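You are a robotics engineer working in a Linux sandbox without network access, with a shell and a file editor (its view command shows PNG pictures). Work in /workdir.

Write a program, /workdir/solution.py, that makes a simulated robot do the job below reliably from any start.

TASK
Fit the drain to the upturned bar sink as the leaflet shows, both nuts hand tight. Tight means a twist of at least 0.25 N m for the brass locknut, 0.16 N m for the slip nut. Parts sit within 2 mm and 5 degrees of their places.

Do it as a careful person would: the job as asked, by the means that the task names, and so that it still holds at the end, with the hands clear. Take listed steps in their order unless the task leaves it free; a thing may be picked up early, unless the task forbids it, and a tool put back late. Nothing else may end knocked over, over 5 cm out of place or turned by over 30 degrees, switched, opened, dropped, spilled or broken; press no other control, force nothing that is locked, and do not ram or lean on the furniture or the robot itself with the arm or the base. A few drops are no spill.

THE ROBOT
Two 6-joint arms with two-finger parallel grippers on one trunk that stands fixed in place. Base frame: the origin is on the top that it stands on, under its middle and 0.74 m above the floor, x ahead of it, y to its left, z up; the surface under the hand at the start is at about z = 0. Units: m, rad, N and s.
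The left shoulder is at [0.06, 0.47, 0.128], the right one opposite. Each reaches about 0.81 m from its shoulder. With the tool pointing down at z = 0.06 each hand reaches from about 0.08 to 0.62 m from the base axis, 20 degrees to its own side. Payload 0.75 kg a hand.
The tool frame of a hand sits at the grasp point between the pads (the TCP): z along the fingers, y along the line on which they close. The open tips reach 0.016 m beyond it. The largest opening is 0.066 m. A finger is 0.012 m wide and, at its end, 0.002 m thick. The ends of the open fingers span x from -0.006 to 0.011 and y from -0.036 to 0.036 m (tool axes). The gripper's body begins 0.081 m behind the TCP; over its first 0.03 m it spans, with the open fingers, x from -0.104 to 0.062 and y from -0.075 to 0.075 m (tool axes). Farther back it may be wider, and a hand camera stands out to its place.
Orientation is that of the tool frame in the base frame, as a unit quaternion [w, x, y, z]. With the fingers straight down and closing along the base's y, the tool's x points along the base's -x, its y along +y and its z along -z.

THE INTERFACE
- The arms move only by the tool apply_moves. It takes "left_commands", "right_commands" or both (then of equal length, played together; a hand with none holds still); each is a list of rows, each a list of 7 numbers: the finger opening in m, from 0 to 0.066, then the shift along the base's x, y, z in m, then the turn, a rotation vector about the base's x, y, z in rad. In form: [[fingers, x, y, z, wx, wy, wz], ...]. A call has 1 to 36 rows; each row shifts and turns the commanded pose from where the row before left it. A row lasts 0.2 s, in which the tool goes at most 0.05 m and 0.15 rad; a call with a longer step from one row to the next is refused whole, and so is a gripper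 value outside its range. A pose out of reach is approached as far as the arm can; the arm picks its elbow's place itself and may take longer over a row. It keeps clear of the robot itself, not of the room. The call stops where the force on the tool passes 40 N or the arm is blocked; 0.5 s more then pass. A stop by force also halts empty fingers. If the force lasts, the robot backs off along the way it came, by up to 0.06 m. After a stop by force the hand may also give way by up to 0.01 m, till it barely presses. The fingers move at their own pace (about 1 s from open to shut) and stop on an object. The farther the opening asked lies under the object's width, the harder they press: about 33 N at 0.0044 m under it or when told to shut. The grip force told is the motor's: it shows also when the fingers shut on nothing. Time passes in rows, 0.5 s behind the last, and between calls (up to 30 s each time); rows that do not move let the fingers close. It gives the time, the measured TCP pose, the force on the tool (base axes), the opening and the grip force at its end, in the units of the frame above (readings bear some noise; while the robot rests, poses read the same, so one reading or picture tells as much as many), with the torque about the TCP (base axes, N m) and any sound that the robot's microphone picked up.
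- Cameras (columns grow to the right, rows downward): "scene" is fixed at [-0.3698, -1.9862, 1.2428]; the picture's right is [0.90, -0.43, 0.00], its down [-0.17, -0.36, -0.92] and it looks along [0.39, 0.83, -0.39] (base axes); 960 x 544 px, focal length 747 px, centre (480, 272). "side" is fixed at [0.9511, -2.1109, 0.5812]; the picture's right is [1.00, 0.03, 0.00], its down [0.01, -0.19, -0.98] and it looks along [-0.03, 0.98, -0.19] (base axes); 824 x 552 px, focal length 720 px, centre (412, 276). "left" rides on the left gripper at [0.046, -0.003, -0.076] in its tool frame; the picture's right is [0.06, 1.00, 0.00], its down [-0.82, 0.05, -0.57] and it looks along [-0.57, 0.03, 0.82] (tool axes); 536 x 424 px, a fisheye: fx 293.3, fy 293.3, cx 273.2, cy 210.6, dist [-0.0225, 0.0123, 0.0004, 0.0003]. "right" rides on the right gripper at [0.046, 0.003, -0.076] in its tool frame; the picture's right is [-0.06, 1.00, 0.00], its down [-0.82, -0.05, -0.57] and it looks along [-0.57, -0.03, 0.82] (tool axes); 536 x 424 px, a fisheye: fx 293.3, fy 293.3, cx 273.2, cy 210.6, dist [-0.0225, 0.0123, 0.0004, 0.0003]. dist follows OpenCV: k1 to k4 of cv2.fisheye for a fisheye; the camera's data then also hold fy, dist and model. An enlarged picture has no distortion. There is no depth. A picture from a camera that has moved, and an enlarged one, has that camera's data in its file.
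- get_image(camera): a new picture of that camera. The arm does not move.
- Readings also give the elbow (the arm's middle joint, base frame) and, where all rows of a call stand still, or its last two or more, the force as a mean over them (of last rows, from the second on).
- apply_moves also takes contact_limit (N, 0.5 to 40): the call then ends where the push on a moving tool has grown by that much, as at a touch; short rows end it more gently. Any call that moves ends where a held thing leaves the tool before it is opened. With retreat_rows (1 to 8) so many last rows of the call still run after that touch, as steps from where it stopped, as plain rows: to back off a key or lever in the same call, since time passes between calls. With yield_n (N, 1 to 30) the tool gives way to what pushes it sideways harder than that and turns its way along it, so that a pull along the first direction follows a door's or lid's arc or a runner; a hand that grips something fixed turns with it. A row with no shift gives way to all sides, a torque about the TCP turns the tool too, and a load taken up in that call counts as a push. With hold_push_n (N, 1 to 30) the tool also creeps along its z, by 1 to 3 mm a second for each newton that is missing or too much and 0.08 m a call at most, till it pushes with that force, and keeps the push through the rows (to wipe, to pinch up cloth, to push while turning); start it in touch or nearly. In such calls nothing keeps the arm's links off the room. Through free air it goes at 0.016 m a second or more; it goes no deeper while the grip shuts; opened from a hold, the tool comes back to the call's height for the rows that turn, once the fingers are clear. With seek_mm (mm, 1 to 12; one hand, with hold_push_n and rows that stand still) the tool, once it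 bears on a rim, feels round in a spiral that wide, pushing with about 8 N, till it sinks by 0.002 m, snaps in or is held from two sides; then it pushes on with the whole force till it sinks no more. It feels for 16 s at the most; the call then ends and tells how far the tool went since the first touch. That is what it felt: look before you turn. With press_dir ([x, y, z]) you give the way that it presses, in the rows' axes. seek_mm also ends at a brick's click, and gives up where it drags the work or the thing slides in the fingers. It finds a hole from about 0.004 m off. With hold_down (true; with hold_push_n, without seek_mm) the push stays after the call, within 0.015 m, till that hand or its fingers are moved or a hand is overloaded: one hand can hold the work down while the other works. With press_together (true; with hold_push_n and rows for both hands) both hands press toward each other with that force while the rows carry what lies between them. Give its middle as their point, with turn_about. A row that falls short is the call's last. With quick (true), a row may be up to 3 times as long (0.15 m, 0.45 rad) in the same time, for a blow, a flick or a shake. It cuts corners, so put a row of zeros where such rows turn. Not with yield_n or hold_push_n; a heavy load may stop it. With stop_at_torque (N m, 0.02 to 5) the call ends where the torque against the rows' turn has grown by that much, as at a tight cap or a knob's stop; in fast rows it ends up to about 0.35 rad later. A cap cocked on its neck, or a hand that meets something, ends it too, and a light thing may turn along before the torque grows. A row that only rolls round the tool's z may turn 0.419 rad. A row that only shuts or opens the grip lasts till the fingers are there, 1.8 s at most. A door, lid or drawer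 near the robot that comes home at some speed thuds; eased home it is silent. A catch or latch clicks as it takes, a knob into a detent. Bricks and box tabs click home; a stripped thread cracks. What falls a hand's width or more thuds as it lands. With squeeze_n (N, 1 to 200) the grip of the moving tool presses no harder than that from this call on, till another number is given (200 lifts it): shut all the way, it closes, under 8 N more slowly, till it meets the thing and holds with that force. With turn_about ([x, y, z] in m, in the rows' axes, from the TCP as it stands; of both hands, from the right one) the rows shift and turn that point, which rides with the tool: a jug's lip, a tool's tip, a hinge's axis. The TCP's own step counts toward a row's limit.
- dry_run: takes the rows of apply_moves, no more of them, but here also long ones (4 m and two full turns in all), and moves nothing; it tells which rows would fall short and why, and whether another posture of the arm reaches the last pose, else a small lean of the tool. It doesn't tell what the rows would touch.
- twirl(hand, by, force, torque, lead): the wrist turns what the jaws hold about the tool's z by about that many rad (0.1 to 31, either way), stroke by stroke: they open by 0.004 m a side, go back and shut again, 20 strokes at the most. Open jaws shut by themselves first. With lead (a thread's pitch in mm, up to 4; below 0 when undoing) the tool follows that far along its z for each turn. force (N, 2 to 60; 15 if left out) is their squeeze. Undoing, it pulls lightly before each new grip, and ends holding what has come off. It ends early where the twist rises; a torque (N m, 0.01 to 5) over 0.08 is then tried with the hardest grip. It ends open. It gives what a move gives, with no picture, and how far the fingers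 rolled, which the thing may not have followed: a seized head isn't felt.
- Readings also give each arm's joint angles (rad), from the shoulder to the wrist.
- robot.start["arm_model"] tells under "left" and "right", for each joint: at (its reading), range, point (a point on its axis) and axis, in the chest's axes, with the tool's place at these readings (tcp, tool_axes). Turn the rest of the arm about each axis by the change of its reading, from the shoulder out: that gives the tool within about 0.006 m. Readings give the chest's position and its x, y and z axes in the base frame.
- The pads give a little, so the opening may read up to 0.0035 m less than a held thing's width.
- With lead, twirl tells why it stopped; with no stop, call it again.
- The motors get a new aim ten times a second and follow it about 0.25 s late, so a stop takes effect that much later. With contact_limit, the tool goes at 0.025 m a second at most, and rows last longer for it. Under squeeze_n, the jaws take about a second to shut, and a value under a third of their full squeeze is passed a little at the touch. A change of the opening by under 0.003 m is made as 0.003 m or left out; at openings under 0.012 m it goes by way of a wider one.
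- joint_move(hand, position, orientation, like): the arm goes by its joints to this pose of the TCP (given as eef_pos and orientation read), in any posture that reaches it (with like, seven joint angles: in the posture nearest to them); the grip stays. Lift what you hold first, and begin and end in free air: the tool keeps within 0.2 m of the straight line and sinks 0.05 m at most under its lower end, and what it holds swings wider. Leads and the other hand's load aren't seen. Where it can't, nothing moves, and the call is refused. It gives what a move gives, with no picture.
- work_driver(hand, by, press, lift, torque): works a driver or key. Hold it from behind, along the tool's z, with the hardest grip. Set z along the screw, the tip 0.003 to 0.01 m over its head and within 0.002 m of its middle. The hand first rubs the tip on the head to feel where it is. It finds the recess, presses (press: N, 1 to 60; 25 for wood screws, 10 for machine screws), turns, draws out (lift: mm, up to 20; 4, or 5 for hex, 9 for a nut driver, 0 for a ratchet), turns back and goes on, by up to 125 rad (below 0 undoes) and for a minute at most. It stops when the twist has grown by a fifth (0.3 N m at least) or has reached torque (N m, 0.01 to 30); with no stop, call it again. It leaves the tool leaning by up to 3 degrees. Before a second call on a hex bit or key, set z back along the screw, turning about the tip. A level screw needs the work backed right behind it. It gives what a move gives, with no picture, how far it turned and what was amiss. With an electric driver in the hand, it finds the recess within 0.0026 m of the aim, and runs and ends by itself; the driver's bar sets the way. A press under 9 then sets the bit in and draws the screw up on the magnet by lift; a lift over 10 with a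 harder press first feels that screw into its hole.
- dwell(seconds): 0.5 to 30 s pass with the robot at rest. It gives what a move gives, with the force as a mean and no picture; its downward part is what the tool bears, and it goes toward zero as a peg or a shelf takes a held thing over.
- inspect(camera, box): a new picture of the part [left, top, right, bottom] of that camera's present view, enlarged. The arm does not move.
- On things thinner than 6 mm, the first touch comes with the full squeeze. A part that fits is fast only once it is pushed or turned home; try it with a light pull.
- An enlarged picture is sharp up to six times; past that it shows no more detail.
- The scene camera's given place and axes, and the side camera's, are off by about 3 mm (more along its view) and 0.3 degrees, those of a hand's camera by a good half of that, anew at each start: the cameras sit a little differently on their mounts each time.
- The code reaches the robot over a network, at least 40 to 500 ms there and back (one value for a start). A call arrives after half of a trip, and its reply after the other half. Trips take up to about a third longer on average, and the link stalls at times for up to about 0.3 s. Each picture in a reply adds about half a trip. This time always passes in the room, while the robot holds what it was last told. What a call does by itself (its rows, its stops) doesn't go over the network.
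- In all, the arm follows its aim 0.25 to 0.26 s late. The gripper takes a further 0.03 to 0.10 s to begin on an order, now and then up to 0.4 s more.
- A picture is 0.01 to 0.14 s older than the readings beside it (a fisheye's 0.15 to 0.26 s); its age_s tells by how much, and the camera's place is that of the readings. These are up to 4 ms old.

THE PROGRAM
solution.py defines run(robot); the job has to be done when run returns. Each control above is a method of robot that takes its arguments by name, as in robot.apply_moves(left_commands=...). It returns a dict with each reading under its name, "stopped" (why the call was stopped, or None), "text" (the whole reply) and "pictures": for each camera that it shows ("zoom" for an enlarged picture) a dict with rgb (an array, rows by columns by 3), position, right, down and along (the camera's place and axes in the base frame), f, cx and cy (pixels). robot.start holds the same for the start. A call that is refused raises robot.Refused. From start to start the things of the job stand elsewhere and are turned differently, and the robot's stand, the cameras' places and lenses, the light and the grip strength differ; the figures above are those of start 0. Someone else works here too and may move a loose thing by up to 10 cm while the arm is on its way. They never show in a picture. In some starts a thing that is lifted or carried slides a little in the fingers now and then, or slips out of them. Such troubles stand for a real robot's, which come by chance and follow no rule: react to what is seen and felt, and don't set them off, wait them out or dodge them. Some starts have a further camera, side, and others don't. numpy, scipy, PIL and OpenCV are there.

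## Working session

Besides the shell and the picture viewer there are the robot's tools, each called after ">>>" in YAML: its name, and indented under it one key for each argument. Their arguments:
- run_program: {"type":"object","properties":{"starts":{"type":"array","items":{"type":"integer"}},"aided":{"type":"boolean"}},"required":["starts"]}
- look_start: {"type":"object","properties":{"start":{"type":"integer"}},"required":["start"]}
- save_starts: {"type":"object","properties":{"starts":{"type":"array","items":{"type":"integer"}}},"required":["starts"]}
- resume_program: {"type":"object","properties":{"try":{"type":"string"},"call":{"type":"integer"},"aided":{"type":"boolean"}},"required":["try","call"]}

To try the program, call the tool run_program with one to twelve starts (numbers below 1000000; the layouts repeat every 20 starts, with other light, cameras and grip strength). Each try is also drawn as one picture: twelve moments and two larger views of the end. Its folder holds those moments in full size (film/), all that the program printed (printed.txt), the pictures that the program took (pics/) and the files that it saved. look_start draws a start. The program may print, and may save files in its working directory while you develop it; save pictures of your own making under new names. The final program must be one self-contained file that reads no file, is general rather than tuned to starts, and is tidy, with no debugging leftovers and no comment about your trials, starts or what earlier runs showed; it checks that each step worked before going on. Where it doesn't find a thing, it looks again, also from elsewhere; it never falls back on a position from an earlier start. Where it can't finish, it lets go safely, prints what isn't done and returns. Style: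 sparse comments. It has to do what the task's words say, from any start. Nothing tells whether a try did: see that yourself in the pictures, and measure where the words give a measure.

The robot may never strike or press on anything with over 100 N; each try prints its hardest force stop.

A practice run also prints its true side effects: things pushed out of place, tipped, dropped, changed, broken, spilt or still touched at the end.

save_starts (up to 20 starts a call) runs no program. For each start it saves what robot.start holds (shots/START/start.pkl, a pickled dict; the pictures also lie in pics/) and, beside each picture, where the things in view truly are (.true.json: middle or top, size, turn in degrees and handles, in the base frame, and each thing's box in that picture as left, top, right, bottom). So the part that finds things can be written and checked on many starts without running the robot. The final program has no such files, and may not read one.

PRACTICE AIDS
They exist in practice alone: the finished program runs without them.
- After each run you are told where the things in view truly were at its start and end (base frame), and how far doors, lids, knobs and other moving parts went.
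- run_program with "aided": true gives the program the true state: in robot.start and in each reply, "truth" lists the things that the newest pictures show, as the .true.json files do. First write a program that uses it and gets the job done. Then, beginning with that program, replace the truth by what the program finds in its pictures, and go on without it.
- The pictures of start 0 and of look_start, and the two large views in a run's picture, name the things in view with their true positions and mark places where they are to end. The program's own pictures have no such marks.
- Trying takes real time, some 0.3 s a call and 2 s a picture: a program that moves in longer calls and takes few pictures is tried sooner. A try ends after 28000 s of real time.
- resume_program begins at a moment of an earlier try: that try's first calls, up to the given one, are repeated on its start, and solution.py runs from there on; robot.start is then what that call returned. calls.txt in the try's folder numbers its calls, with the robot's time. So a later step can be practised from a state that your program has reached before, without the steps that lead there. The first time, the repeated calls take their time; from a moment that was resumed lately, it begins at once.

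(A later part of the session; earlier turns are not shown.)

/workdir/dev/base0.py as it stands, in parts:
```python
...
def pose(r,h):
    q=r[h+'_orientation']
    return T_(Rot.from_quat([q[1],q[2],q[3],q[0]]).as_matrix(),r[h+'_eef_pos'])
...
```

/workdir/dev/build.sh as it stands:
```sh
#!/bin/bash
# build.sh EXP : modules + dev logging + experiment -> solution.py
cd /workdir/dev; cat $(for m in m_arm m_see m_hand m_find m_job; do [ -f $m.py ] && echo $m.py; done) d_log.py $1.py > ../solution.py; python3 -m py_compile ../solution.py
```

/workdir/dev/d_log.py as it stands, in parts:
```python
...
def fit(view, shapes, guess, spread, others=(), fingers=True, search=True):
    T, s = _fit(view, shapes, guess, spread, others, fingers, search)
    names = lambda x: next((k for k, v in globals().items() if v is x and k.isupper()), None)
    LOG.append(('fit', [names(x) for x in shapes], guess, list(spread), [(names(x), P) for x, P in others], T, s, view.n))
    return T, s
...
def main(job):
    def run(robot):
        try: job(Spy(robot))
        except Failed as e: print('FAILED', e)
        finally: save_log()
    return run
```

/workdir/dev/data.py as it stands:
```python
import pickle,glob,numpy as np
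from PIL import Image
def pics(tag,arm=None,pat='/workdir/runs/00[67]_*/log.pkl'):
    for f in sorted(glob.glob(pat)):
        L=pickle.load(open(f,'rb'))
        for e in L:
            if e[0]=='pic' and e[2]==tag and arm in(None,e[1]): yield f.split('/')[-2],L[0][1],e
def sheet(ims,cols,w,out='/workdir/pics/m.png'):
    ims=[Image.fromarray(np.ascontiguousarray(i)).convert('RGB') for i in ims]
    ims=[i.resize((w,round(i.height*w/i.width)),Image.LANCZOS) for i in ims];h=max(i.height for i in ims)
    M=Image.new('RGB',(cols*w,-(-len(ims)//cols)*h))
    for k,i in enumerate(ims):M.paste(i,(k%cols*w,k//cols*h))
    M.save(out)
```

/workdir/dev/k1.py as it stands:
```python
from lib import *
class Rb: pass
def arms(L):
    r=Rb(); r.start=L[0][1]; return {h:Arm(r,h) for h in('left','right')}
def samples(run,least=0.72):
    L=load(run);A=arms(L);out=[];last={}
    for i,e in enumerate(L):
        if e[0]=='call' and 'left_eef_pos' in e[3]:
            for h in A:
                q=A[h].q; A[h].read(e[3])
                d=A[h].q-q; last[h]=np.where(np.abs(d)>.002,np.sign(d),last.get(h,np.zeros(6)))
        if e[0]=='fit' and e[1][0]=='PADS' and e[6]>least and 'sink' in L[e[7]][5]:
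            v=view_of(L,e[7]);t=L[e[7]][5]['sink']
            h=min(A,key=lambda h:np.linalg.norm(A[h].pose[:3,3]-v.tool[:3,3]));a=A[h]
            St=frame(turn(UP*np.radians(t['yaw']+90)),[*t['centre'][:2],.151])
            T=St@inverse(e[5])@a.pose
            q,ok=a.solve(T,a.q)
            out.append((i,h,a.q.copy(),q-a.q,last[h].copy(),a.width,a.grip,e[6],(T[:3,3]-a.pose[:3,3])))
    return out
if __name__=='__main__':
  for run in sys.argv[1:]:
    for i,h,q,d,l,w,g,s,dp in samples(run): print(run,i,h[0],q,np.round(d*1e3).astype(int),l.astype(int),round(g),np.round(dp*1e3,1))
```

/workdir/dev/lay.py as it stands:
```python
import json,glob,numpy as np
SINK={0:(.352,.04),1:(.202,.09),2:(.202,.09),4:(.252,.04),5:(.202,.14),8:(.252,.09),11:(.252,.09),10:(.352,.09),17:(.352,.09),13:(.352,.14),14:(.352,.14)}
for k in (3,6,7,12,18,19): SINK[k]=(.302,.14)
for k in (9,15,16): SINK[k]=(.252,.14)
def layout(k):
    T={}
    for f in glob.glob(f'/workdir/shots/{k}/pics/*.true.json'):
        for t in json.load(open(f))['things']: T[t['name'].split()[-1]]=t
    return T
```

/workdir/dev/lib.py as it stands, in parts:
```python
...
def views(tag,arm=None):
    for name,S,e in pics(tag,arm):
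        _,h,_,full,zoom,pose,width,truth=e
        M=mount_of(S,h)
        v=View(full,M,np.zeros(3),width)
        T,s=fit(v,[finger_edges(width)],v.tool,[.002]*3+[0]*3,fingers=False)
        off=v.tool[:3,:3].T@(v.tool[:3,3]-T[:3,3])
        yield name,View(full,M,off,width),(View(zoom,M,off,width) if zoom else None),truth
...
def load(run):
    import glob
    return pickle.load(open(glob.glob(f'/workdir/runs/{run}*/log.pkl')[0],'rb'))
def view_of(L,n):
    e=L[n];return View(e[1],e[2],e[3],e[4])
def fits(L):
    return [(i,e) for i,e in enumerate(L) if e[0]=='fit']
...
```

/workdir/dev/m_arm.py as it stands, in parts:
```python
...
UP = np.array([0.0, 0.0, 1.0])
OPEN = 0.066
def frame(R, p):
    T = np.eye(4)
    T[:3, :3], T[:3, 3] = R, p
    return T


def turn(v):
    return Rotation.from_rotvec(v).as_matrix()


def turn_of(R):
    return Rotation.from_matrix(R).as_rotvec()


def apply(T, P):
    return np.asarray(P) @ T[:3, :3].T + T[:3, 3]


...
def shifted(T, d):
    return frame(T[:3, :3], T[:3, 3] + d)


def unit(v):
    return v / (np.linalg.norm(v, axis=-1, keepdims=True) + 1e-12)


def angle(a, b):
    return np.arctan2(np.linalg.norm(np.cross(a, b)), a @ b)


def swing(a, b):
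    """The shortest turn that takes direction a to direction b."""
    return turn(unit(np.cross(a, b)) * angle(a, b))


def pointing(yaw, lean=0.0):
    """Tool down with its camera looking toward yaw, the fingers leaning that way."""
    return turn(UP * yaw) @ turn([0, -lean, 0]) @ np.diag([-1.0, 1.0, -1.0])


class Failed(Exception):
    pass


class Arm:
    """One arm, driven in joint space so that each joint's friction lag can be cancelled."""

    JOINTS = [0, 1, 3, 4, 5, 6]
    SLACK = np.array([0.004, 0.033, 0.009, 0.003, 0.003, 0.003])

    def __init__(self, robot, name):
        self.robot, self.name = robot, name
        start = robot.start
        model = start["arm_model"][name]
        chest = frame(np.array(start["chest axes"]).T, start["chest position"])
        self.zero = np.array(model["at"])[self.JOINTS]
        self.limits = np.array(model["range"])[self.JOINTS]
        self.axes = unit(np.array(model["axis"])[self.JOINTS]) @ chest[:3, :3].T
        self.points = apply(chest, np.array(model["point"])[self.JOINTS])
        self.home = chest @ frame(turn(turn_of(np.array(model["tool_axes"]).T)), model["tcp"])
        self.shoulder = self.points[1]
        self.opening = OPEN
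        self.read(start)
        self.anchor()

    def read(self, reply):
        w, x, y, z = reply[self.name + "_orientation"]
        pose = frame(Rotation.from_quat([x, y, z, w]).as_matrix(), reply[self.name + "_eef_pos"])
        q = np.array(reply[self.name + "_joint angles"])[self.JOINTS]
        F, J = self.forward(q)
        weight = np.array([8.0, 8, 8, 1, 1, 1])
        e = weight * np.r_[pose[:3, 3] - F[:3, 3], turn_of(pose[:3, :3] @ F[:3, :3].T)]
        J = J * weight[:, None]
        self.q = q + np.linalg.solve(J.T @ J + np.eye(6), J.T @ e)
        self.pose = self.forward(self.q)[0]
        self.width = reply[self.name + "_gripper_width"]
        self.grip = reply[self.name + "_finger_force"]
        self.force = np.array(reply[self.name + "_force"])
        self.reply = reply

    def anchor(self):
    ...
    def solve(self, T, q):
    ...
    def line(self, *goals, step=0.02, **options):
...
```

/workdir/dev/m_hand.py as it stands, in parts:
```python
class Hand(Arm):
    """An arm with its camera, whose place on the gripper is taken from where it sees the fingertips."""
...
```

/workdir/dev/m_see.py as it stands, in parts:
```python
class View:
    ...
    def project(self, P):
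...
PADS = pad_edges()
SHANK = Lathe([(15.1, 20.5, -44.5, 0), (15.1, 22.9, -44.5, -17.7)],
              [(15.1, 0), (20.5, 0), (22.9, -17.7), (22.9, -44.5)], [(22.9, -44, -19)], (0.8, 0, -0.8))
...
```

View /workdir/pics/m.png

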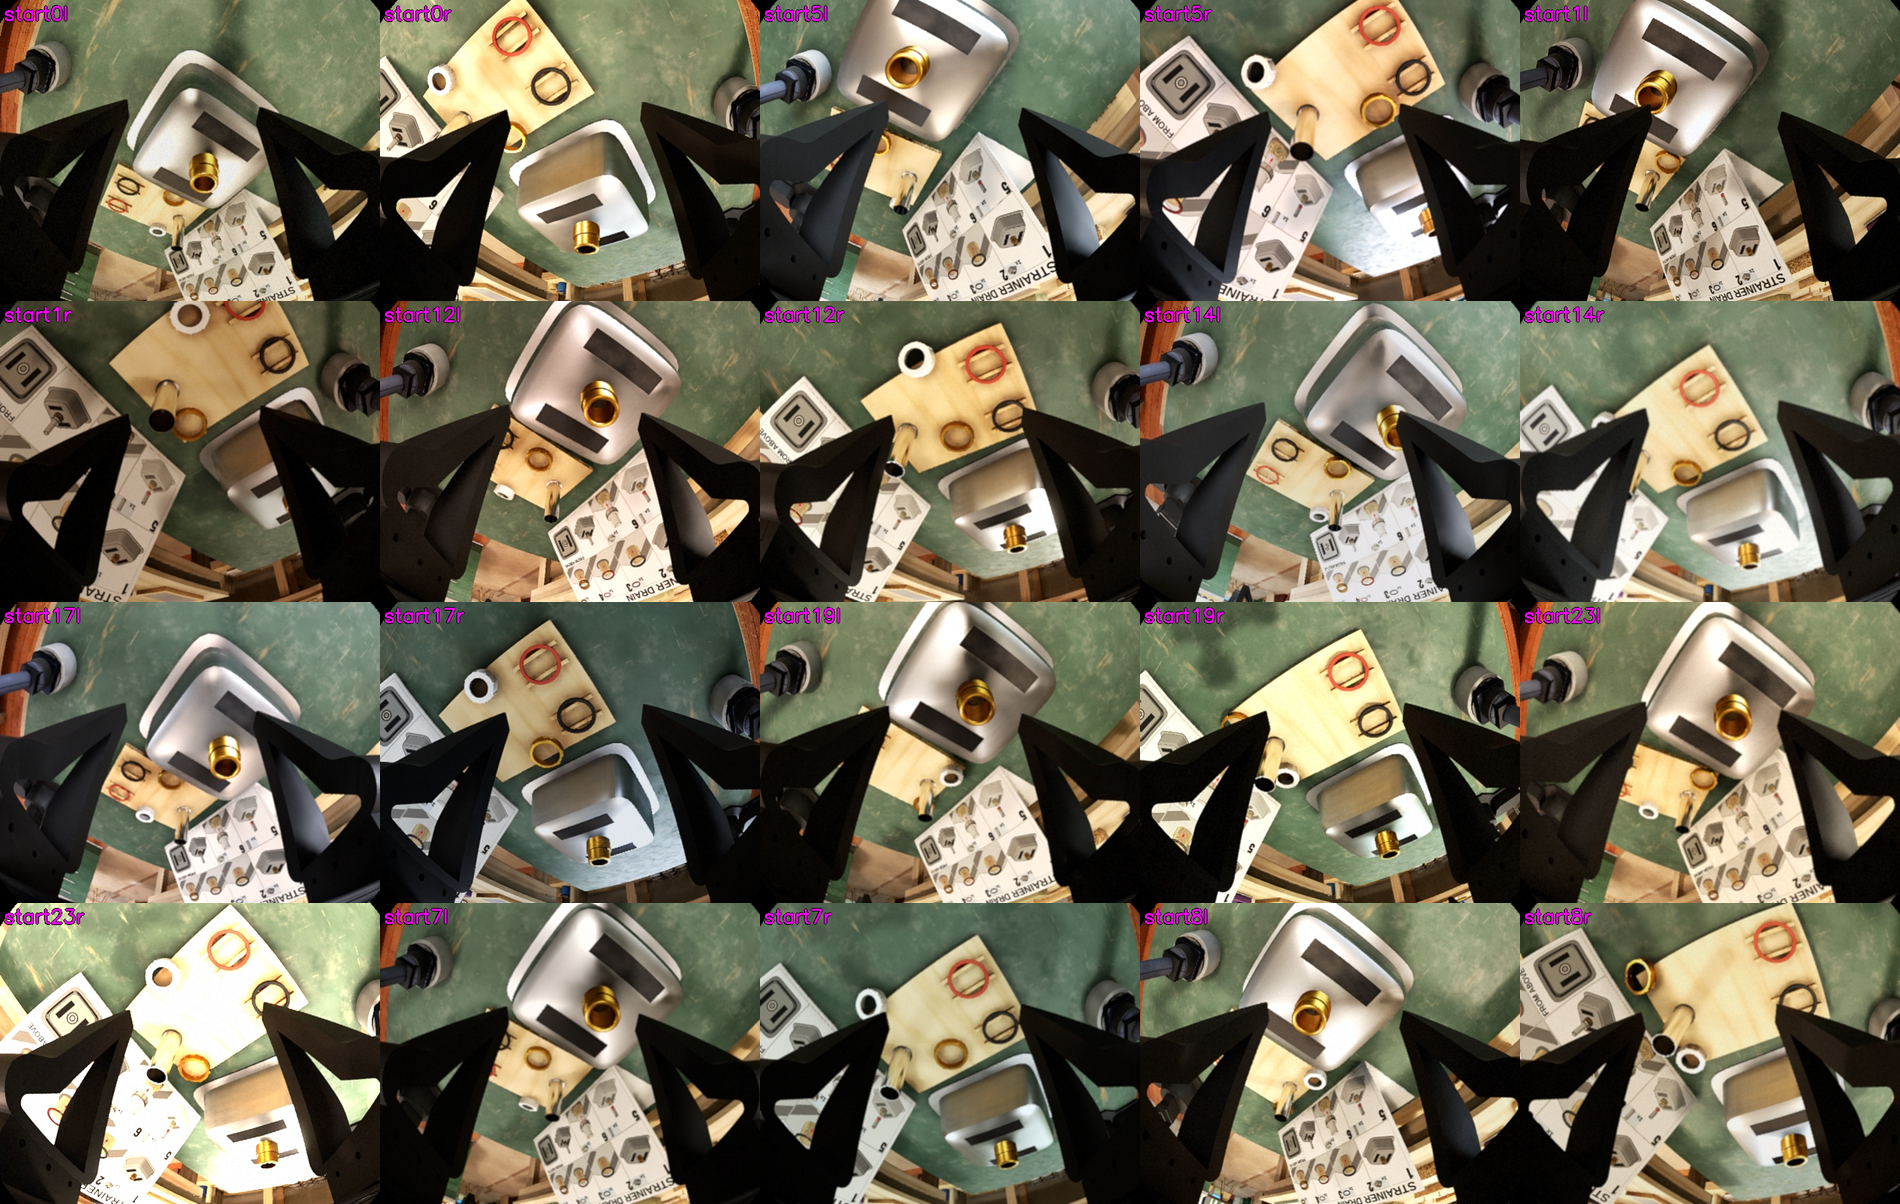

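```bash
cd /workdir/dev; cat > k3.py <<'EOF'
from lib import *
from lay import *
for k in range(20):
    T=layout(k);s=SINK[k]
    if 'leaflet' not in T: print(k,list(T));continue
    l=T['leaflet'];a=np.radians(l['yaw']+90);R=turn(UP*a)[:2,:2]
    ends=[np.array(l['centre'][:2])+R@[-.0965,y] for y in(-.21,.21)]
    o=f"{k} sink {s} foot {np.round(ends,3).tolist()} "
    if 'board' in T:
        b=T['board'];Rb=turn(UP*np.radians(b['yaw']+90))[:2,:2]
        o+=f" far {max((np.array(b['centre'][:2])+Rb@[.13,y])[0] for y in(-.095,.095)):.3f} "
        o+=' '.join(f"{n[:2]}{np.round(Rb.T@(np.array(T[n]['centre'][:2])-b['centre'][:2])*1e3).astype(int).tolist()}" for n in('gasket','washer','tailpiece','locknut','nut') if n in T)
    print(o)
EOF
python3 k3.py; cat > k4.py <<'EOF'
from lib import *
def ortho(v,c,z,half,px=.0005,yaw=0):
    g=np.arange(-half,half,px);X,Y=np.meshgrid(g,-g)
    P=np.dstack([X,Y,0*X])@turn(UP*yaw).T+[c[0],c[1],z]
    return cv2.remap(v.rgb,(v.project(P)-.5).astype(np.float32),None,cv2.INTER_CUBIC)
def grid(im,half,px,step=.01):
    im=im.copy();n=im.shape[0]
    for k in np.arange(-int(half/step),int(half/step)+1):
        u=int(round((k*step+half)/px));col=(255,0,255) if k%5==0 else (0,255,255)
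        cv2.line(im,(u,n//2-4),(u,n//2+4),col);cv2.line(im,(n//2-4,u),(n//2+4,u),col)
        if k%5==0: cv2.line(im,(u,0),(u,n),col);cv2.line(im,(0,u),(n,u),col)
    return im
if __name__=='__main__':
    L=load('020');ims=[]
    F=fits(L);print([(i,e[1][0]) for i,e in F][:14])
    e=[e for i,e in F if e[1][0]=='WASHER'][0];v=view_of(L,e[7]);ims.append(grid(ortho(v,e[5][:3,3],e[5][2,3]-.002,.06,.0002,np.radians(-2)),.06,.0002))
    for name,v,z,t in list(views('over','left'))[3:8:4]:
        t={x['name'].split()[-1]:x for x in t};S,s=fit(v,[PADS,SHANK],frame(np.eye(3),[*t['sink']['centre'][:2],.151]),[.015]*3+[.05,.05,.1])
        print(s);yaw=np.arctan2(S[1,0],S[0,0]);ims.append(grid(ortho(v,S[:3,3],S[2,3]-.0445,.15,.0005,yaw),.15,.0005))
    sheet(ims,3,600)
EOF
python3 k4.py
```

```text
0 sink (0.352, 0.04) foot [[0.532, -0.452], [0.532, -0.032]]  far 0.505 ga[-83, 49] wa[-84, -47] ta[90, -1] lo[34, 80] nu[60, -81]
1 sink (0.202, 0.09) foot [[0.369, -0.422], [0.376, -0.002]] 
2 sink (0.202, 0.09) foot [[0.375, -0.41], [0.375, 0.01]]  far 0.338 ga[-84, 47] wa[-83, -48] ta[89, 1] lo[123, 72] nu[58, -77]
3 sink (0.302, 0.14) foot [[0.446, -0.315], [0.453, 0.105]]  far 0.432 ga[-83, 48] wa[-84, -48] ta[90, 0] lo[104, 71] nu[12, -85]
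4 sink (0.252, 0.04) foot [[0.405, -0.348], [0.412, 0.072]]  far 0.387 ga[-84, 48] wa[-83, -48] ta[90, 0] lo[-4, 14] nu[74, -72]
5 sink (0.202, 0.14) foot [[0.377, -0.363], [0.37, 0.057]]  far 0.351 ga[-83, 47] wa[-82, -48] ta[90, 1] lo[-6, 64] nu[97, -106]
6 sink (0.302, 0.14) foot [[0.479, -0.343], [0.45, 0.076]]  far 0.432 ga[-83, 48] wa[-83, -48] ta[90, 0] lo[20, 72] nu[8, -74]
7 sink (0.302, 0.14) foot [[0.482, -0.399], [0.453, 0.02]]  far 0.434 ga[-83, 48] wa[-84, -48] ta[90, -1] lo[15, 48] nu[64, -106]
8 sink (0.252, 0.09) foot [[0.426, -0.41], [0.426, 0.01]]  far 0.384 ga[-83, 49] wa[-83, -47] ta[90, -1] lo[122, -92] nu[116, 74]
9 sink (0.252, 0.14) foot [[0.434, -0.321], [0.434, 0.099]]  far 0.400 ga[-82, 49] wa[-84, -47] ta[90, 0] lo[7, 75] nu[19, -72]
10 sink (0.352, 0.09) foot [[0.537, -0.385], [0.515, 0.035]]  far 0.482 ga[-83, 48] wa[-83, -48] ta[90, 0] lo[15, 48] nu[99, -74]
11 sink (0.252, 0.09) foot [[0.407, -0.408], [0.422, 0.012]]  far 0.382 ga[-83, 48] wa[-83, -48] ta[90, 0] lo[30, 81] nu[32, -90]
12 sink (0.302, 0.14) foot [[0.472, -0.34], [0.487, 0.08]]  far 0.427 ga[-82, 48] wa[-82, -48] ta[90, 0] lo[15, 48] nu[3, -102]
13 sink (0.352, 0.14) foot [[0.52, -0.312], [0.498, 0.108]]  far 0.484 ga[-84, 48] wa[-84, -48] ta[89, 0] lo[14, 48] nu[40, -81]
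14 sink (0.352, 0.14) foot [[0.5, -0.351], [0.536, 0.068]]  far 0.482 ga[-83, 48] wa[-83, -48] ta[90, 0] lo[35, 76] nu[96, -89]
15 sink (0.252, 0.14) foot [[0.396, -0.296], [0.44, 0.122]]  far 0.366 ga[-84, 48] wa[-84, -48] ta[90, 0] lo[-1, 13] nu[114, -92]
16 sink (0.252, 0.14) foot [[0.426, -0.36], [0.426, 0.06]]  far 0.383 ga[-83, 48] wa[-84, -48] ta[90, -1] lo[115, -99] nu[9, 60]
17 sink (0.352, 0.09) foot [[0.509, -0.402], [0.524, 0.018]]  far 0.482 ga[-83, 48] wa[-83, -48] ta[90, 0] lo[0, 81] nu[12, -78]
18 sink (0.302, 0.14) foot [[0.475, -0.36], [0.475, 0.06]]  far 0.427 ga[-83, 47] wa[-82, -48] ta[90, -1] lo[15, 48] nu[122, 68]
19 sink (0.302, 0.14) foot [[0.481, -0.406], [0.488, 0.014]]  far 0.423 ga[-84, 48] wa[-83, -48] ta[90, 1] lo[124, -66] nu[112, 64]
[(7, None), (10, None), (19, 'GASKET'), (22, 'GASKET'), (26, 'GASKET'), (30, 'GASKET'), (36, 'GASKET'), (41, 'GASKET'), (45, 'GASKET'), (48, 'PADS'), (52, 'GASKET'), (53, 'PADS'), (57, 'GASKET'), (58, 'PADS')]Traceback (most recent call last):
  File "/workdir/dev/k4.py", line 18, in <module>
    t={x['name'].split()[-1]:x for x in t};S,s=fit(v,[PADS,SHANK],frame(np.eye(3),[*t['sink']['centre'][:2],.151]),[.015]*3+[.05,.05,.1])
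       ~^^^^^^^^
TypeError: string indices must be integers, not 'str'
```

View /workdir/pics/m.png

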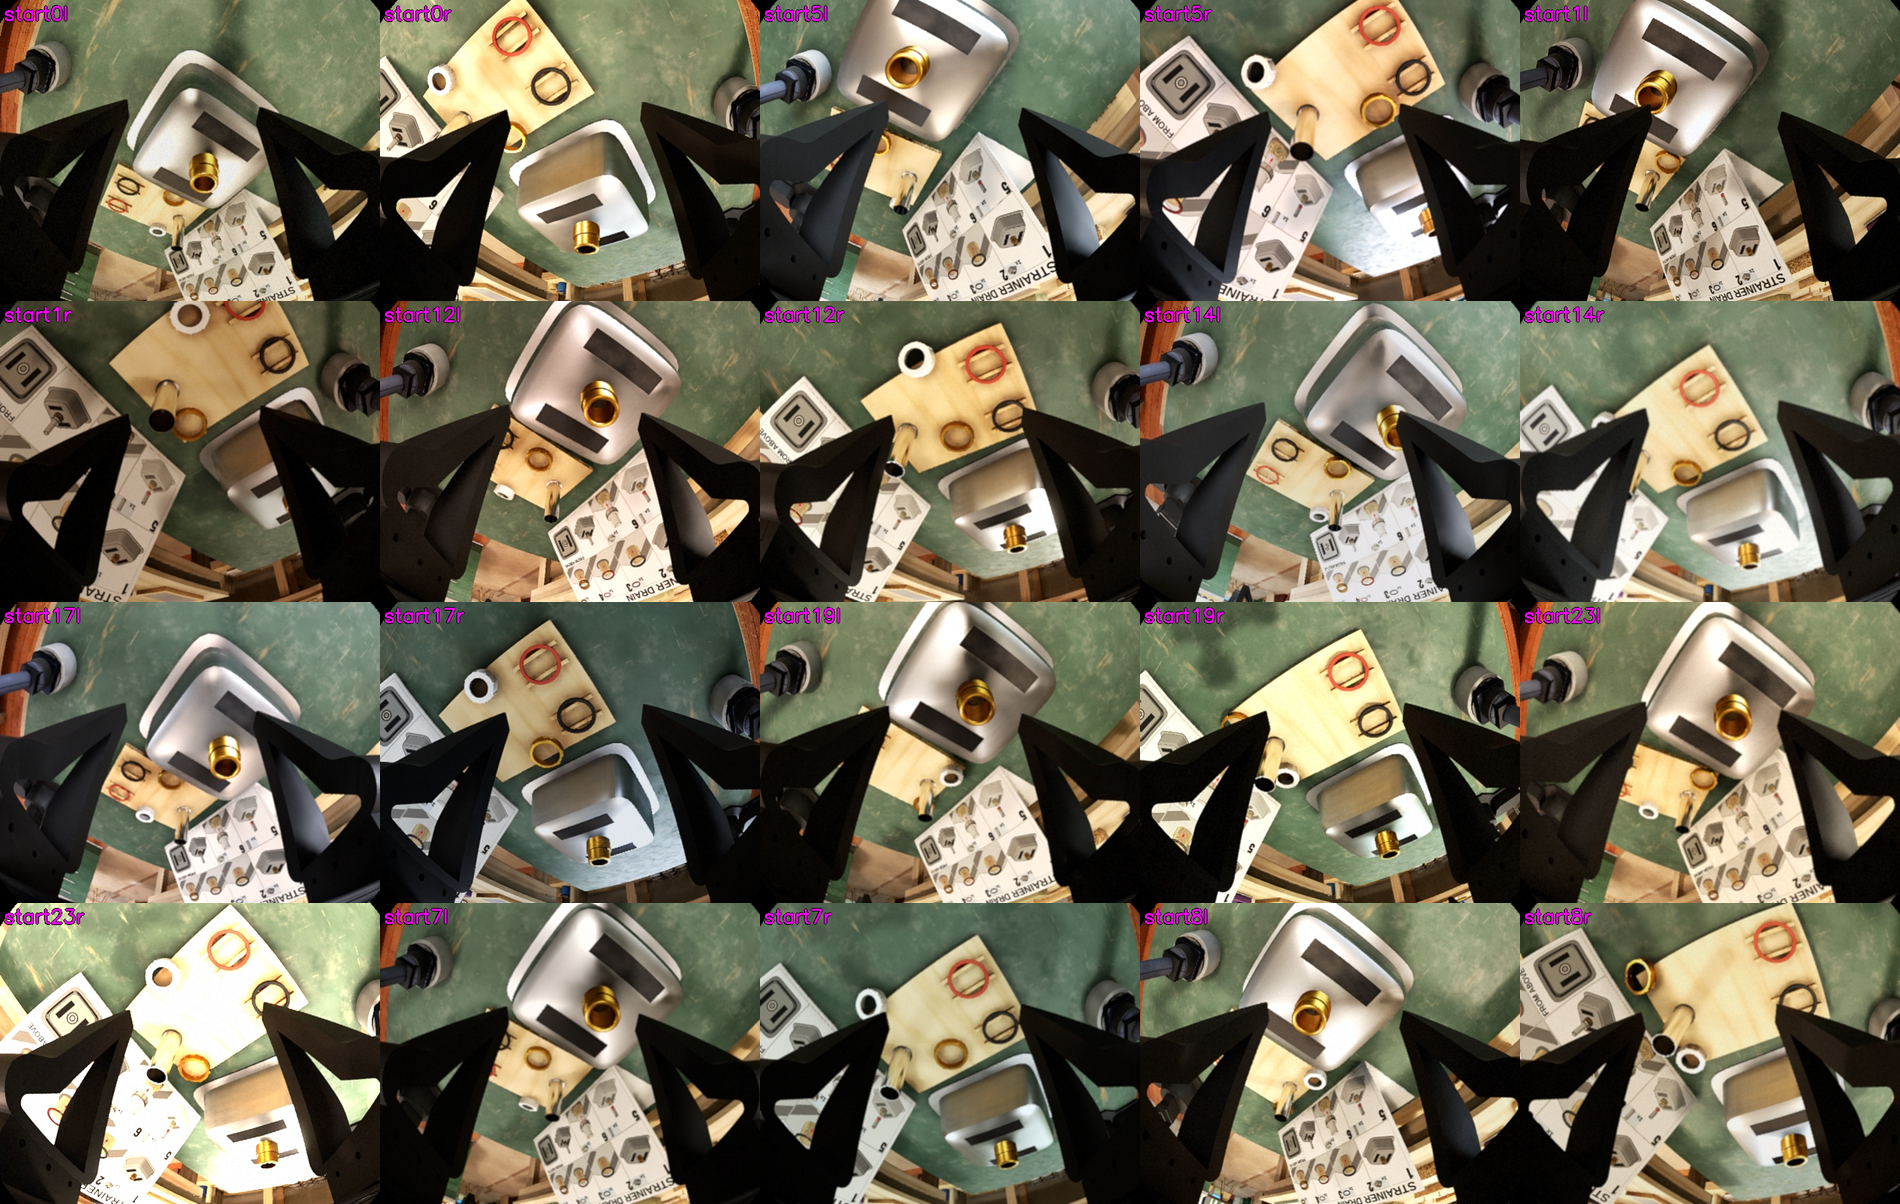

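```bash
cd /workdir/dev; sed -i "s/t={x\['name'\].split()\[-1\]:x for x in t};/t={k.split()[-1]:x for k,x in t.items()};/" k4.py; python3 k4.py | tail -2
```

```text
0.8702108263969421
0.7833799123764038
```

View /workdir/pics/m.png

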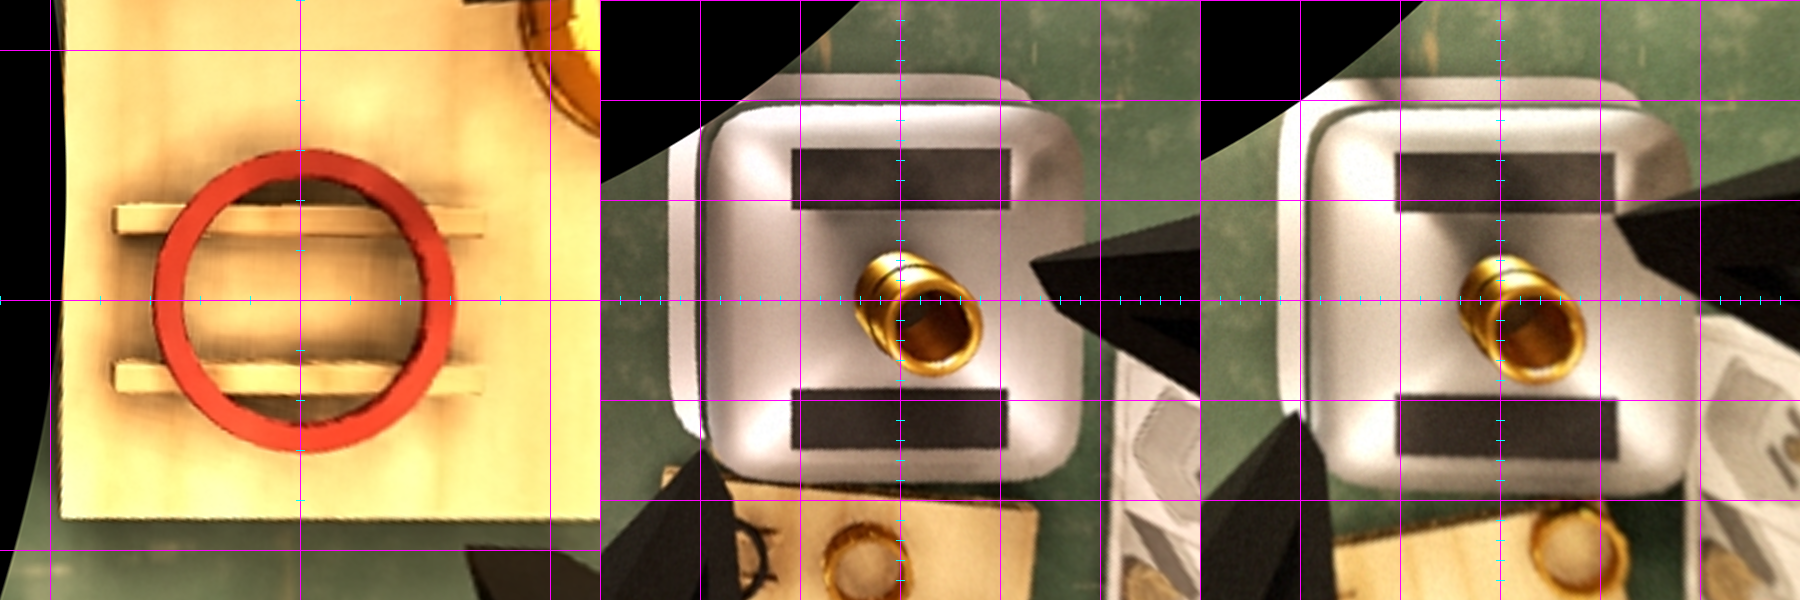

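```bash
cd /workdir/dev
cat > k5.py <<'EOF'
from lib import *
from k1 import arms
import glob
def lags(run):
    L=pickle.load(open(glob.glob(f'/workdir/runs/{run}*/log.pkl')[0],'rb'));A=arms(L);C={h:A[h].pose.copy() for h in A};Q={h:A[h].q.copy() for h in A};out={h:[] for h in A}
    for e in L:
        if e[0]=='call' and e[1]=='apply_moves':
            for h in A:
                if h+'_commands' not in e[2]: continue
                a=A[h];q0=a.q.copy();a.read(e[3]);prev=Q[h]
                for r in e[2][h+'_commands']:
                    C[h]=frame(turn(r[4:])@C[h][:3,:3],C[h][:3,3]+r[1:4]);prev=Q[h];Q[h]=a.solve(C[h],Q[h])[0]
                if e[3]['stopped']: C[h]=a.pose.copy();Q[h]=a.q.copy();continue
                d=a.q-q0; s=np.where((np.abs(d)>.004)&(np.sign(Q[h]-prev)==np.sign(d)),np.sign(d),0)
                wr=a.pose[:3,3]-.2*a.pose[:3,2]-a.shoulder
                out[h].append((a.q.copy(),Q[h]-a.q,s,np.hypot(*wr[:2]),a.force.copy()))
    return out
if __name__=='__main__':
  for run in sys.argv[1:]:
    o=lags(run)
    for h in o:
        if len(o[h])<15: continue
        q,lag,s,r,f=map(np.array,zip(*o[h]))
        print(run,h,' '.join(f"j{j+1}[{np.median(lag[s[:,j]>0,j])*1e3:.0f},{np.median(lag[s[:,j]<0,j])*1e3:.0f}]" for j in range(6)))
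        for lo in (.15,.25,.35,.45,.52):
            m=(r>=lo)&(r<lo+(.1 if lo<.45 else .07))
            if m.sum(): print('   ',lo,'j2+',np.round(lag[m&(s[:,1]>0),1]*1e3).astype(int)[:9],'j2-',np.round(lag[m&(s[:,1]<0),1]*1e3).astype(int)[:9],'j3+',np.round(lag[m&(s[:,2]>0),2]*1e3).astype(int)[:5],'j3-',np.round(lag[m&(s[:,2]<0),2]*1e3).astype(int)[:5])
EOF
python3 k5.py 020 016_start0 016_start4 013_start0 013_start13 019 2>/dev/null
```

```text
020 right j1[5,-4] j2[15,-37] j3[-3,-28] j4[-9,-8] j5[13,-2] j6[-7,0]
    0.15 j2+ [21 26 22 22 21] j2- [-1] j3+ [ 1  0 -3 -3 -4] j3- [-18]
    0.25 j2+ [13 10 13 15 15  9 17 20 15] j2- [-23 -22] j3+ [-1  5  1 -2 -4] j3- [-14 -20]
    0.45 j2+ [15 10  9 10 11  8] j2- [-41 -40 -39 -36 -47 -35] j3+ [ -5  -4  -3 -12   6] j3- [-39 -32 -33 -36 -28]
    0.52 j2+ [11  4] j2- [-49] j3+ [-12   0  -4   8] j3- [-36 -19 -22]
016_start0 right j1[2,-7] j2[17,-30] j3[-7,-28] j4[-1,-2] j5[14,-1] j6[-7,-1]
    0.15 j2+ [15 20 18 19] j2- [-10 -11] j3+ [-7  3  5 -1 -1] j3- [-16]
    0.25 j2+ [20 20 19 15 14 13] j2- [-25] j3+ [-8 -8 -8 -1 -2] j3- [-11]
    0.35 j2+ [19 22 19 17 17] j2- [-30] j3+ [  0  -7 -10 -11 -14] j3- [-16]
    0.45 j2+ [17 19 18  7  3] j2- [-39 -39 -42] j3+ [ -6  -6 -19 -16 -28] j3- [-34 -49 -35 -42 -15]
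    0.52 j2+ [14 13] j2- [] j3+ [-16  -7  -8] j3- [-23 -41]
016_start4 right j1[3,-8] j2[18,-30] j3[-3,-28] j4[-8,0] j5[15,-4] j6[-2,0]
    0.15 j2+ [18 26 22 22 20] j2- [-3] j3+ [-3 -2 -3  0 -2] j3- [-19]
    0.25 j2+ [16 16 13 11 12 12 18 19 21] j2- [-18] j3+ [-4 -1  3  6 -1] j3- [-22]
    0.45 j2+ [23 12  8] j2- [-30 -43 -38] j3+ [ -9 -18  -4 -11 -10] j3- [-52 -35 -29]
    0.52 j2+ [6] j2- [] j3+ [] j3- [-28]
```

```bash
cd /workdir/dev; mkdir -p old; cp m_*.py d_log.py old/; python3 - <<'EOF'
s=open('m_arm.py').read()
head=s[:s.index('class Failed')]
head=head.replace('''    return Rotation.from_rotvec(v).as_matrix()''','''    return cv2.Rodrigues(np.array(v, float))[0]''')
head=head.replace('''    return Rotation.from_matrix(R).as_rotvec()''','''    if R.trace() < 2.9:
        return Rotation.from_matrix(R).as_rotvec()
    v = np.array([R[2, 1] - R[1, 2], R[0, 2] - R[2, 0], R[1, 0] - R[0, 1]]) / 2
    return unit(v) * np.arcsin(np.linalg.norm(v))''')
head=head.replace('''def apply(T, P):''','''def twist(A, B):
    """The shift and the turn from pose A to pose B."""
    return np.r_[B[:3, 3] - A[:3, 3], turn_of(B[:3, :3] @ A[:3, :3].T)]


def apply(T, P):''')
head=head.replace('''def unit(v):''','''def lifted(T, height):
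    return shifted(T, T[:3, 2] * height)


def unit(v):''')
body='''class Failed(Exception):
    """A step did not work out; it may be tried again."""


class Arm:
    """One arm, driven in joint space so that the friction lag and the zero error of each joint can be cancelled."""

    JOINTS = [0, 1, 3, 4, 5, 6]

    def __init__(self, robot, name):
        self.robot, self.name = robot, name
        start = robot.start
        model = start["arm_model"][name]
        chest = frame(np.array(start["chest axes"]).T, start["chest position"])
        self.zero = np.array(model["at"])[self.JOINTS]
        self.limits = np.array(model["range"])[self.JOINTS]
        self.axes = unit(np.array(model["axis"])[self.JOINTS]) @ chest[:3, :3].T
        self.points = apply(chest, np.array(model["point"])[self.JOINTS])
        self.home = chest @ frame(turn(turn_of(np.array(model["tool_axes"]).T)), model["tcp"])
        self.shoulder = self.points[1]
        self.bias, self.friction, self.opening = np.zeros(6), np.full(6, 0.7), OPEN
        self.read(start)
        self.anchor()

    def read(self, reply):
        w, x, y, z = reply[self.name + "_orientation"]
        pose = frame(Rotation.from_quat([x, y, z, w]).as_matrix(), reply[self.name + "_eef_pos"])
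        q = np.array(reply[self.name + "_joint angles"])[self.JOINTS]
        F, J = self.forward(q)
        weight = np.array([8.0, 8, 8, 1, 1, 1])
        J = J * weight[:, None]
        self.q = q + np.linalg.solve(J.T @ J + np.eye(6), J.T @ (weight * twist(F, pose))) + self.bias
        self.pose = self.forward(self.q)[0]
        self.width = reply[self.name + "_gripper_width"]
        self.force = np.array(reply[self.name + "_force"])
        self.torque = np.array(reply[self.name + "_wrist_torque"])
        self.reply = reply

    def anchor(self):
        self.aim = self.q - self.bias
        self.slack = np.array([0.5, 0.4, 0.3, 0.5, 0.5, 0.5])

    def chain(self, q):
        """The tool's pose, and the axis and a point of each joint."""
        R, p, axes, points = np.eye(3), np.zeros(3), [], []
        for axis, point, by in zip(self.axes, self.points, q - self.zero):
            axes.append(R @ axis)
            points.append(R @ point + p)
            R = R @ turn(axis * by)
            p = points[-1] - R @ point
        return frame(R, p) @ self.home, np.array(axes), np.array(points)

    def forward(self, q):
        T, axes, points = self.chain(q)
        return T, np.vstack([np.cross(axes, T[:3, 3] - points).T, axes.T])

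    def solve(self, T, q):
        q = np.array(q, float)
        for _ in range(25):
            F, J = self.forward(q)
            e = twist(F, T)
            if np.abs(e).max() < 1e-5:
                return q
            step = np.linalg.solve(J.T @ J + 1e-6 * np.eye(6), J.T @ e)
            q += step * min(1.0, 0.5 / np.abs(step).max())
        return None

    def posture(self, T):
        """Joint angles for a pose, elbow up and wrist well bent; None where it is out of easy reach."""
        wrist = T[:3, 3] - 0.2 * T[:3, 2] - self.shoulder
        if not 0.21 < np.linalg.norm(wrist) < 0.584:
            return None
        q = np.array([np.arctan2(wrist[1], wrist[0]) * self.axes[0, 2], 0.2, 1.4, 0.0, 1.4, 0.0])
        F, J = self.forward(q)
        x = F[:3, :3].T @ swing(T[:3, 2], F[:3, 2]) @ T[:3, 0]
        q[5] = np.arctan2(x[1], x[0]) * np.sign(J[3:, 5] @ F[:3, 2])
        q = self.solve(T, q)
        if q is None:
            return None
        if q[4] < 0:
            q[3:] = q[3] + np.pi, -q[4], q[5] + np.pi
        q = (q + np.pi) % (2 * np.pi) - np.pi
        inside = (q > self.limits[:, 0] + 0.1).all() and (q < self.limits[:, 1] - 0.1).all()
        return q if inside and q[4] > 0.42 and abs(q[3]) < 1.9 and abs(q[5]) < 2.7 else None

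    def bearing(self, p):
        return np.arctan2(p[1] - self.shoulder[1], p[0] - self.shoulder[0])

    def band(self, q):
        """How far each joint's aim has to go back before the joint follows; it grows with the load."""
        points = self.chain(q)[2]
        lever = np.hypot(*(points[4] - self.shoulder)[:2])
        return self.friction * [0.007, 0.010 + 0.087 * lever, 0.009 + 0.03 * lever, 0.005, 0.007, 0.005]

    def gauge(self):
        """Measures the friction by going to and fro."""
        middle, lag = self.q, np.zeros(6)
        for way in (1, -1, 1, -1):
            self.follow([middle + way * np.array([0.02, -0.025, 0.04, 0.04, 0.04, 0.04]) * t for t in (0.4, 0.8, 1)])
            lag += way * (self.aim - self.q) * [1, -1, 1, 1, 1, 1] / 2
        self.friction = np.clip(0.85 * lag * self.friction / self.band(middle), 0.4, [1, 1.3, 1.1, 1, 1, 1])
        return lag

    def follow(self, path, **options):
        """Runs through joint angles, one set a row."""
        path = list(path)
        while path:
            q, aim, slack, rows = self.q, self.aim, self.slack, []
            turned, lag, before = q, slack * self.band(q), self.forward(aim)[0]
            while path and len(rows) < 30:
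                goal = path.pop(0)
                moved = np.abs(goal - turned) > 0.0012
                slack = np.where(moved, goal < turned, slack)
                turned = np.where(moved, goal, turned)
                new = slack * self.band(goal)
                aim, lag, q = aim + goal - q + lag - new, new, goal
                after = self.forward(aim)[0]
                step, before = twist(before, after), after
                parts = int(max(np.linalg.norm(step[:3]) / 0.049, np.linalg.norm(step[3:]) / 0.149)) + 1
                rows += [step / parts] * parts
            start = self.q
            self.rows(rows, **options)
            moved = self.q - start
            wound = np.clip(self.slack - (aim - self.aim - moved) / self.band(self.q), 0, 1)
            self.slack, self.aim = np.where(np.abs(moved) > 0.003, slack, wound), aim

    def rows(self, rows, **options):
        rows = [[self.opening, *map(float, row)] for row in rows]
        self.read(self.robot.apply_moves(**{self.name + "_commands": rows}, **options))
        if self.reply["stopped"]:
            self.anchor()
            raise Failed(f"the {self.name} arm was {self.reply['stopped']}")

    def line(self, *goals, step=0.02, **options):
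        path, T, q = [], self.pose, self.q
        for goal in goals:
            way = twist(T, goal)
            count = int(max(np.linalg.norm(way[:3]) / step, np.linalg.norm(way[3:]) / 0.11)) + 1
            for t in np.arange(1, count + 1) / count:
                q = self.solve(frame(turn(way[3:] * t) @ T[:3, :3], T[:3, 3] + way[:3] * t), q)
                if q is None or q[2] < 0.3 or q[4] < 0.2:
                    raise Failed(f"the {self.name} arm cannot reach there")
                path.append(q)
            T = goal
        self.follow(path, **options)

    def nudge(self, shift, point):
        """A small shift of a point that rides with the tool, by elbow and wrist alone: they stick least."""
        J = self.forward(self.q)[1]
        J = J[:3] + np.cross(J[3:].T, self.pose[:3, :3] @ point).T
        step = np.zeros(6)
        step[2:5] = np.linalg.solve(J[:, 2:5], shift)
        self.follow([self.q + step * t for t in (0.5, 1, 1)])

    def roll(self, by, sink=0.0, **options):
        """Turns the tool about its own z, clockwise as it looks, and moves it that far along z."""
        count = int(abs(by) / 0.4) + 1
        before = self.forward(self.aim)[0]
        after = lifted(before, sink) @ frame(turn(UP * by), np.zeros(3))
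        self.rows([np.r_[before[:3, 2] * sink, before[:3, 2] * by] / count] * count, **options)
        self.aim = self.solve(after, self.aim - [0, 0, 0, 0, 0, by])

    def fingers(self, opening, squeeze=200):
        self.opening = opening
        self.rows([np.zeros(6)], squeeze_n=squeeze)
'''
open('m_arm.py','w').write(head+body)
EOF
cat > e19.py <<'EOF'

def go(h, T):
    end = h.posture(T); n = int(np.abs(end - h.q).max() / 0.09) + 1; a = h.q
    h.follow([a + (end - a) * t for t in np.arange(1, n + 1) / n])

def job(robot):
    for name, s in (('left', 1), ('right', -1)):
        h = Hand(robot, name)
        p = np.array([0.42, s * 0.25, 0.3]); go(h, frame(pointing(h.bearing(p)), p))
        lag = h.gauge(); print(name, 'lag', lag * 1e3, 'fr', np.round(h.friction * 100))
        out = []
        for x, y in ((0.45, 0.13), (0.3, 0.3)):
            p = np.array([x, s * y, 0.2]); G = frame(pointing(h.bearing(p), 0.1), p); go(h, shifted(G, UP * 0.04))
            o = [twist(shifted(G, UP * .04), h.pose)[:3]]
            for z in (0.02, 0.0, 0.03, 0.02, 0.015):
                h.line(shifted(G, UP * z), step=0.005); o.append(twist(shifted(G, UP * z), h.pose)[:3])
            print('  ', *[v * 1e3 for v in o])
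        p0 = h.pose; h.roll(2.8); a = twist(p0, h.pose)[:3] * 1e3; b = np.degrees(angle(p0[:3, 2], h.pose[:3, 2])); h.roll(-5.6); print('   roll', a, round(b, 2), twist(p0, h.pose)[:3] * 1e3, round(np.degrees(angle(p0[:3, 2], h.pose[:3, 2])), 2)); h.roll(2.8)
        go(h, frame(pointing(0), [0.35, s * 0.47, 0.28]))
run = main(job)
EOF
./build.sh e19
```

```text
(no output)
```

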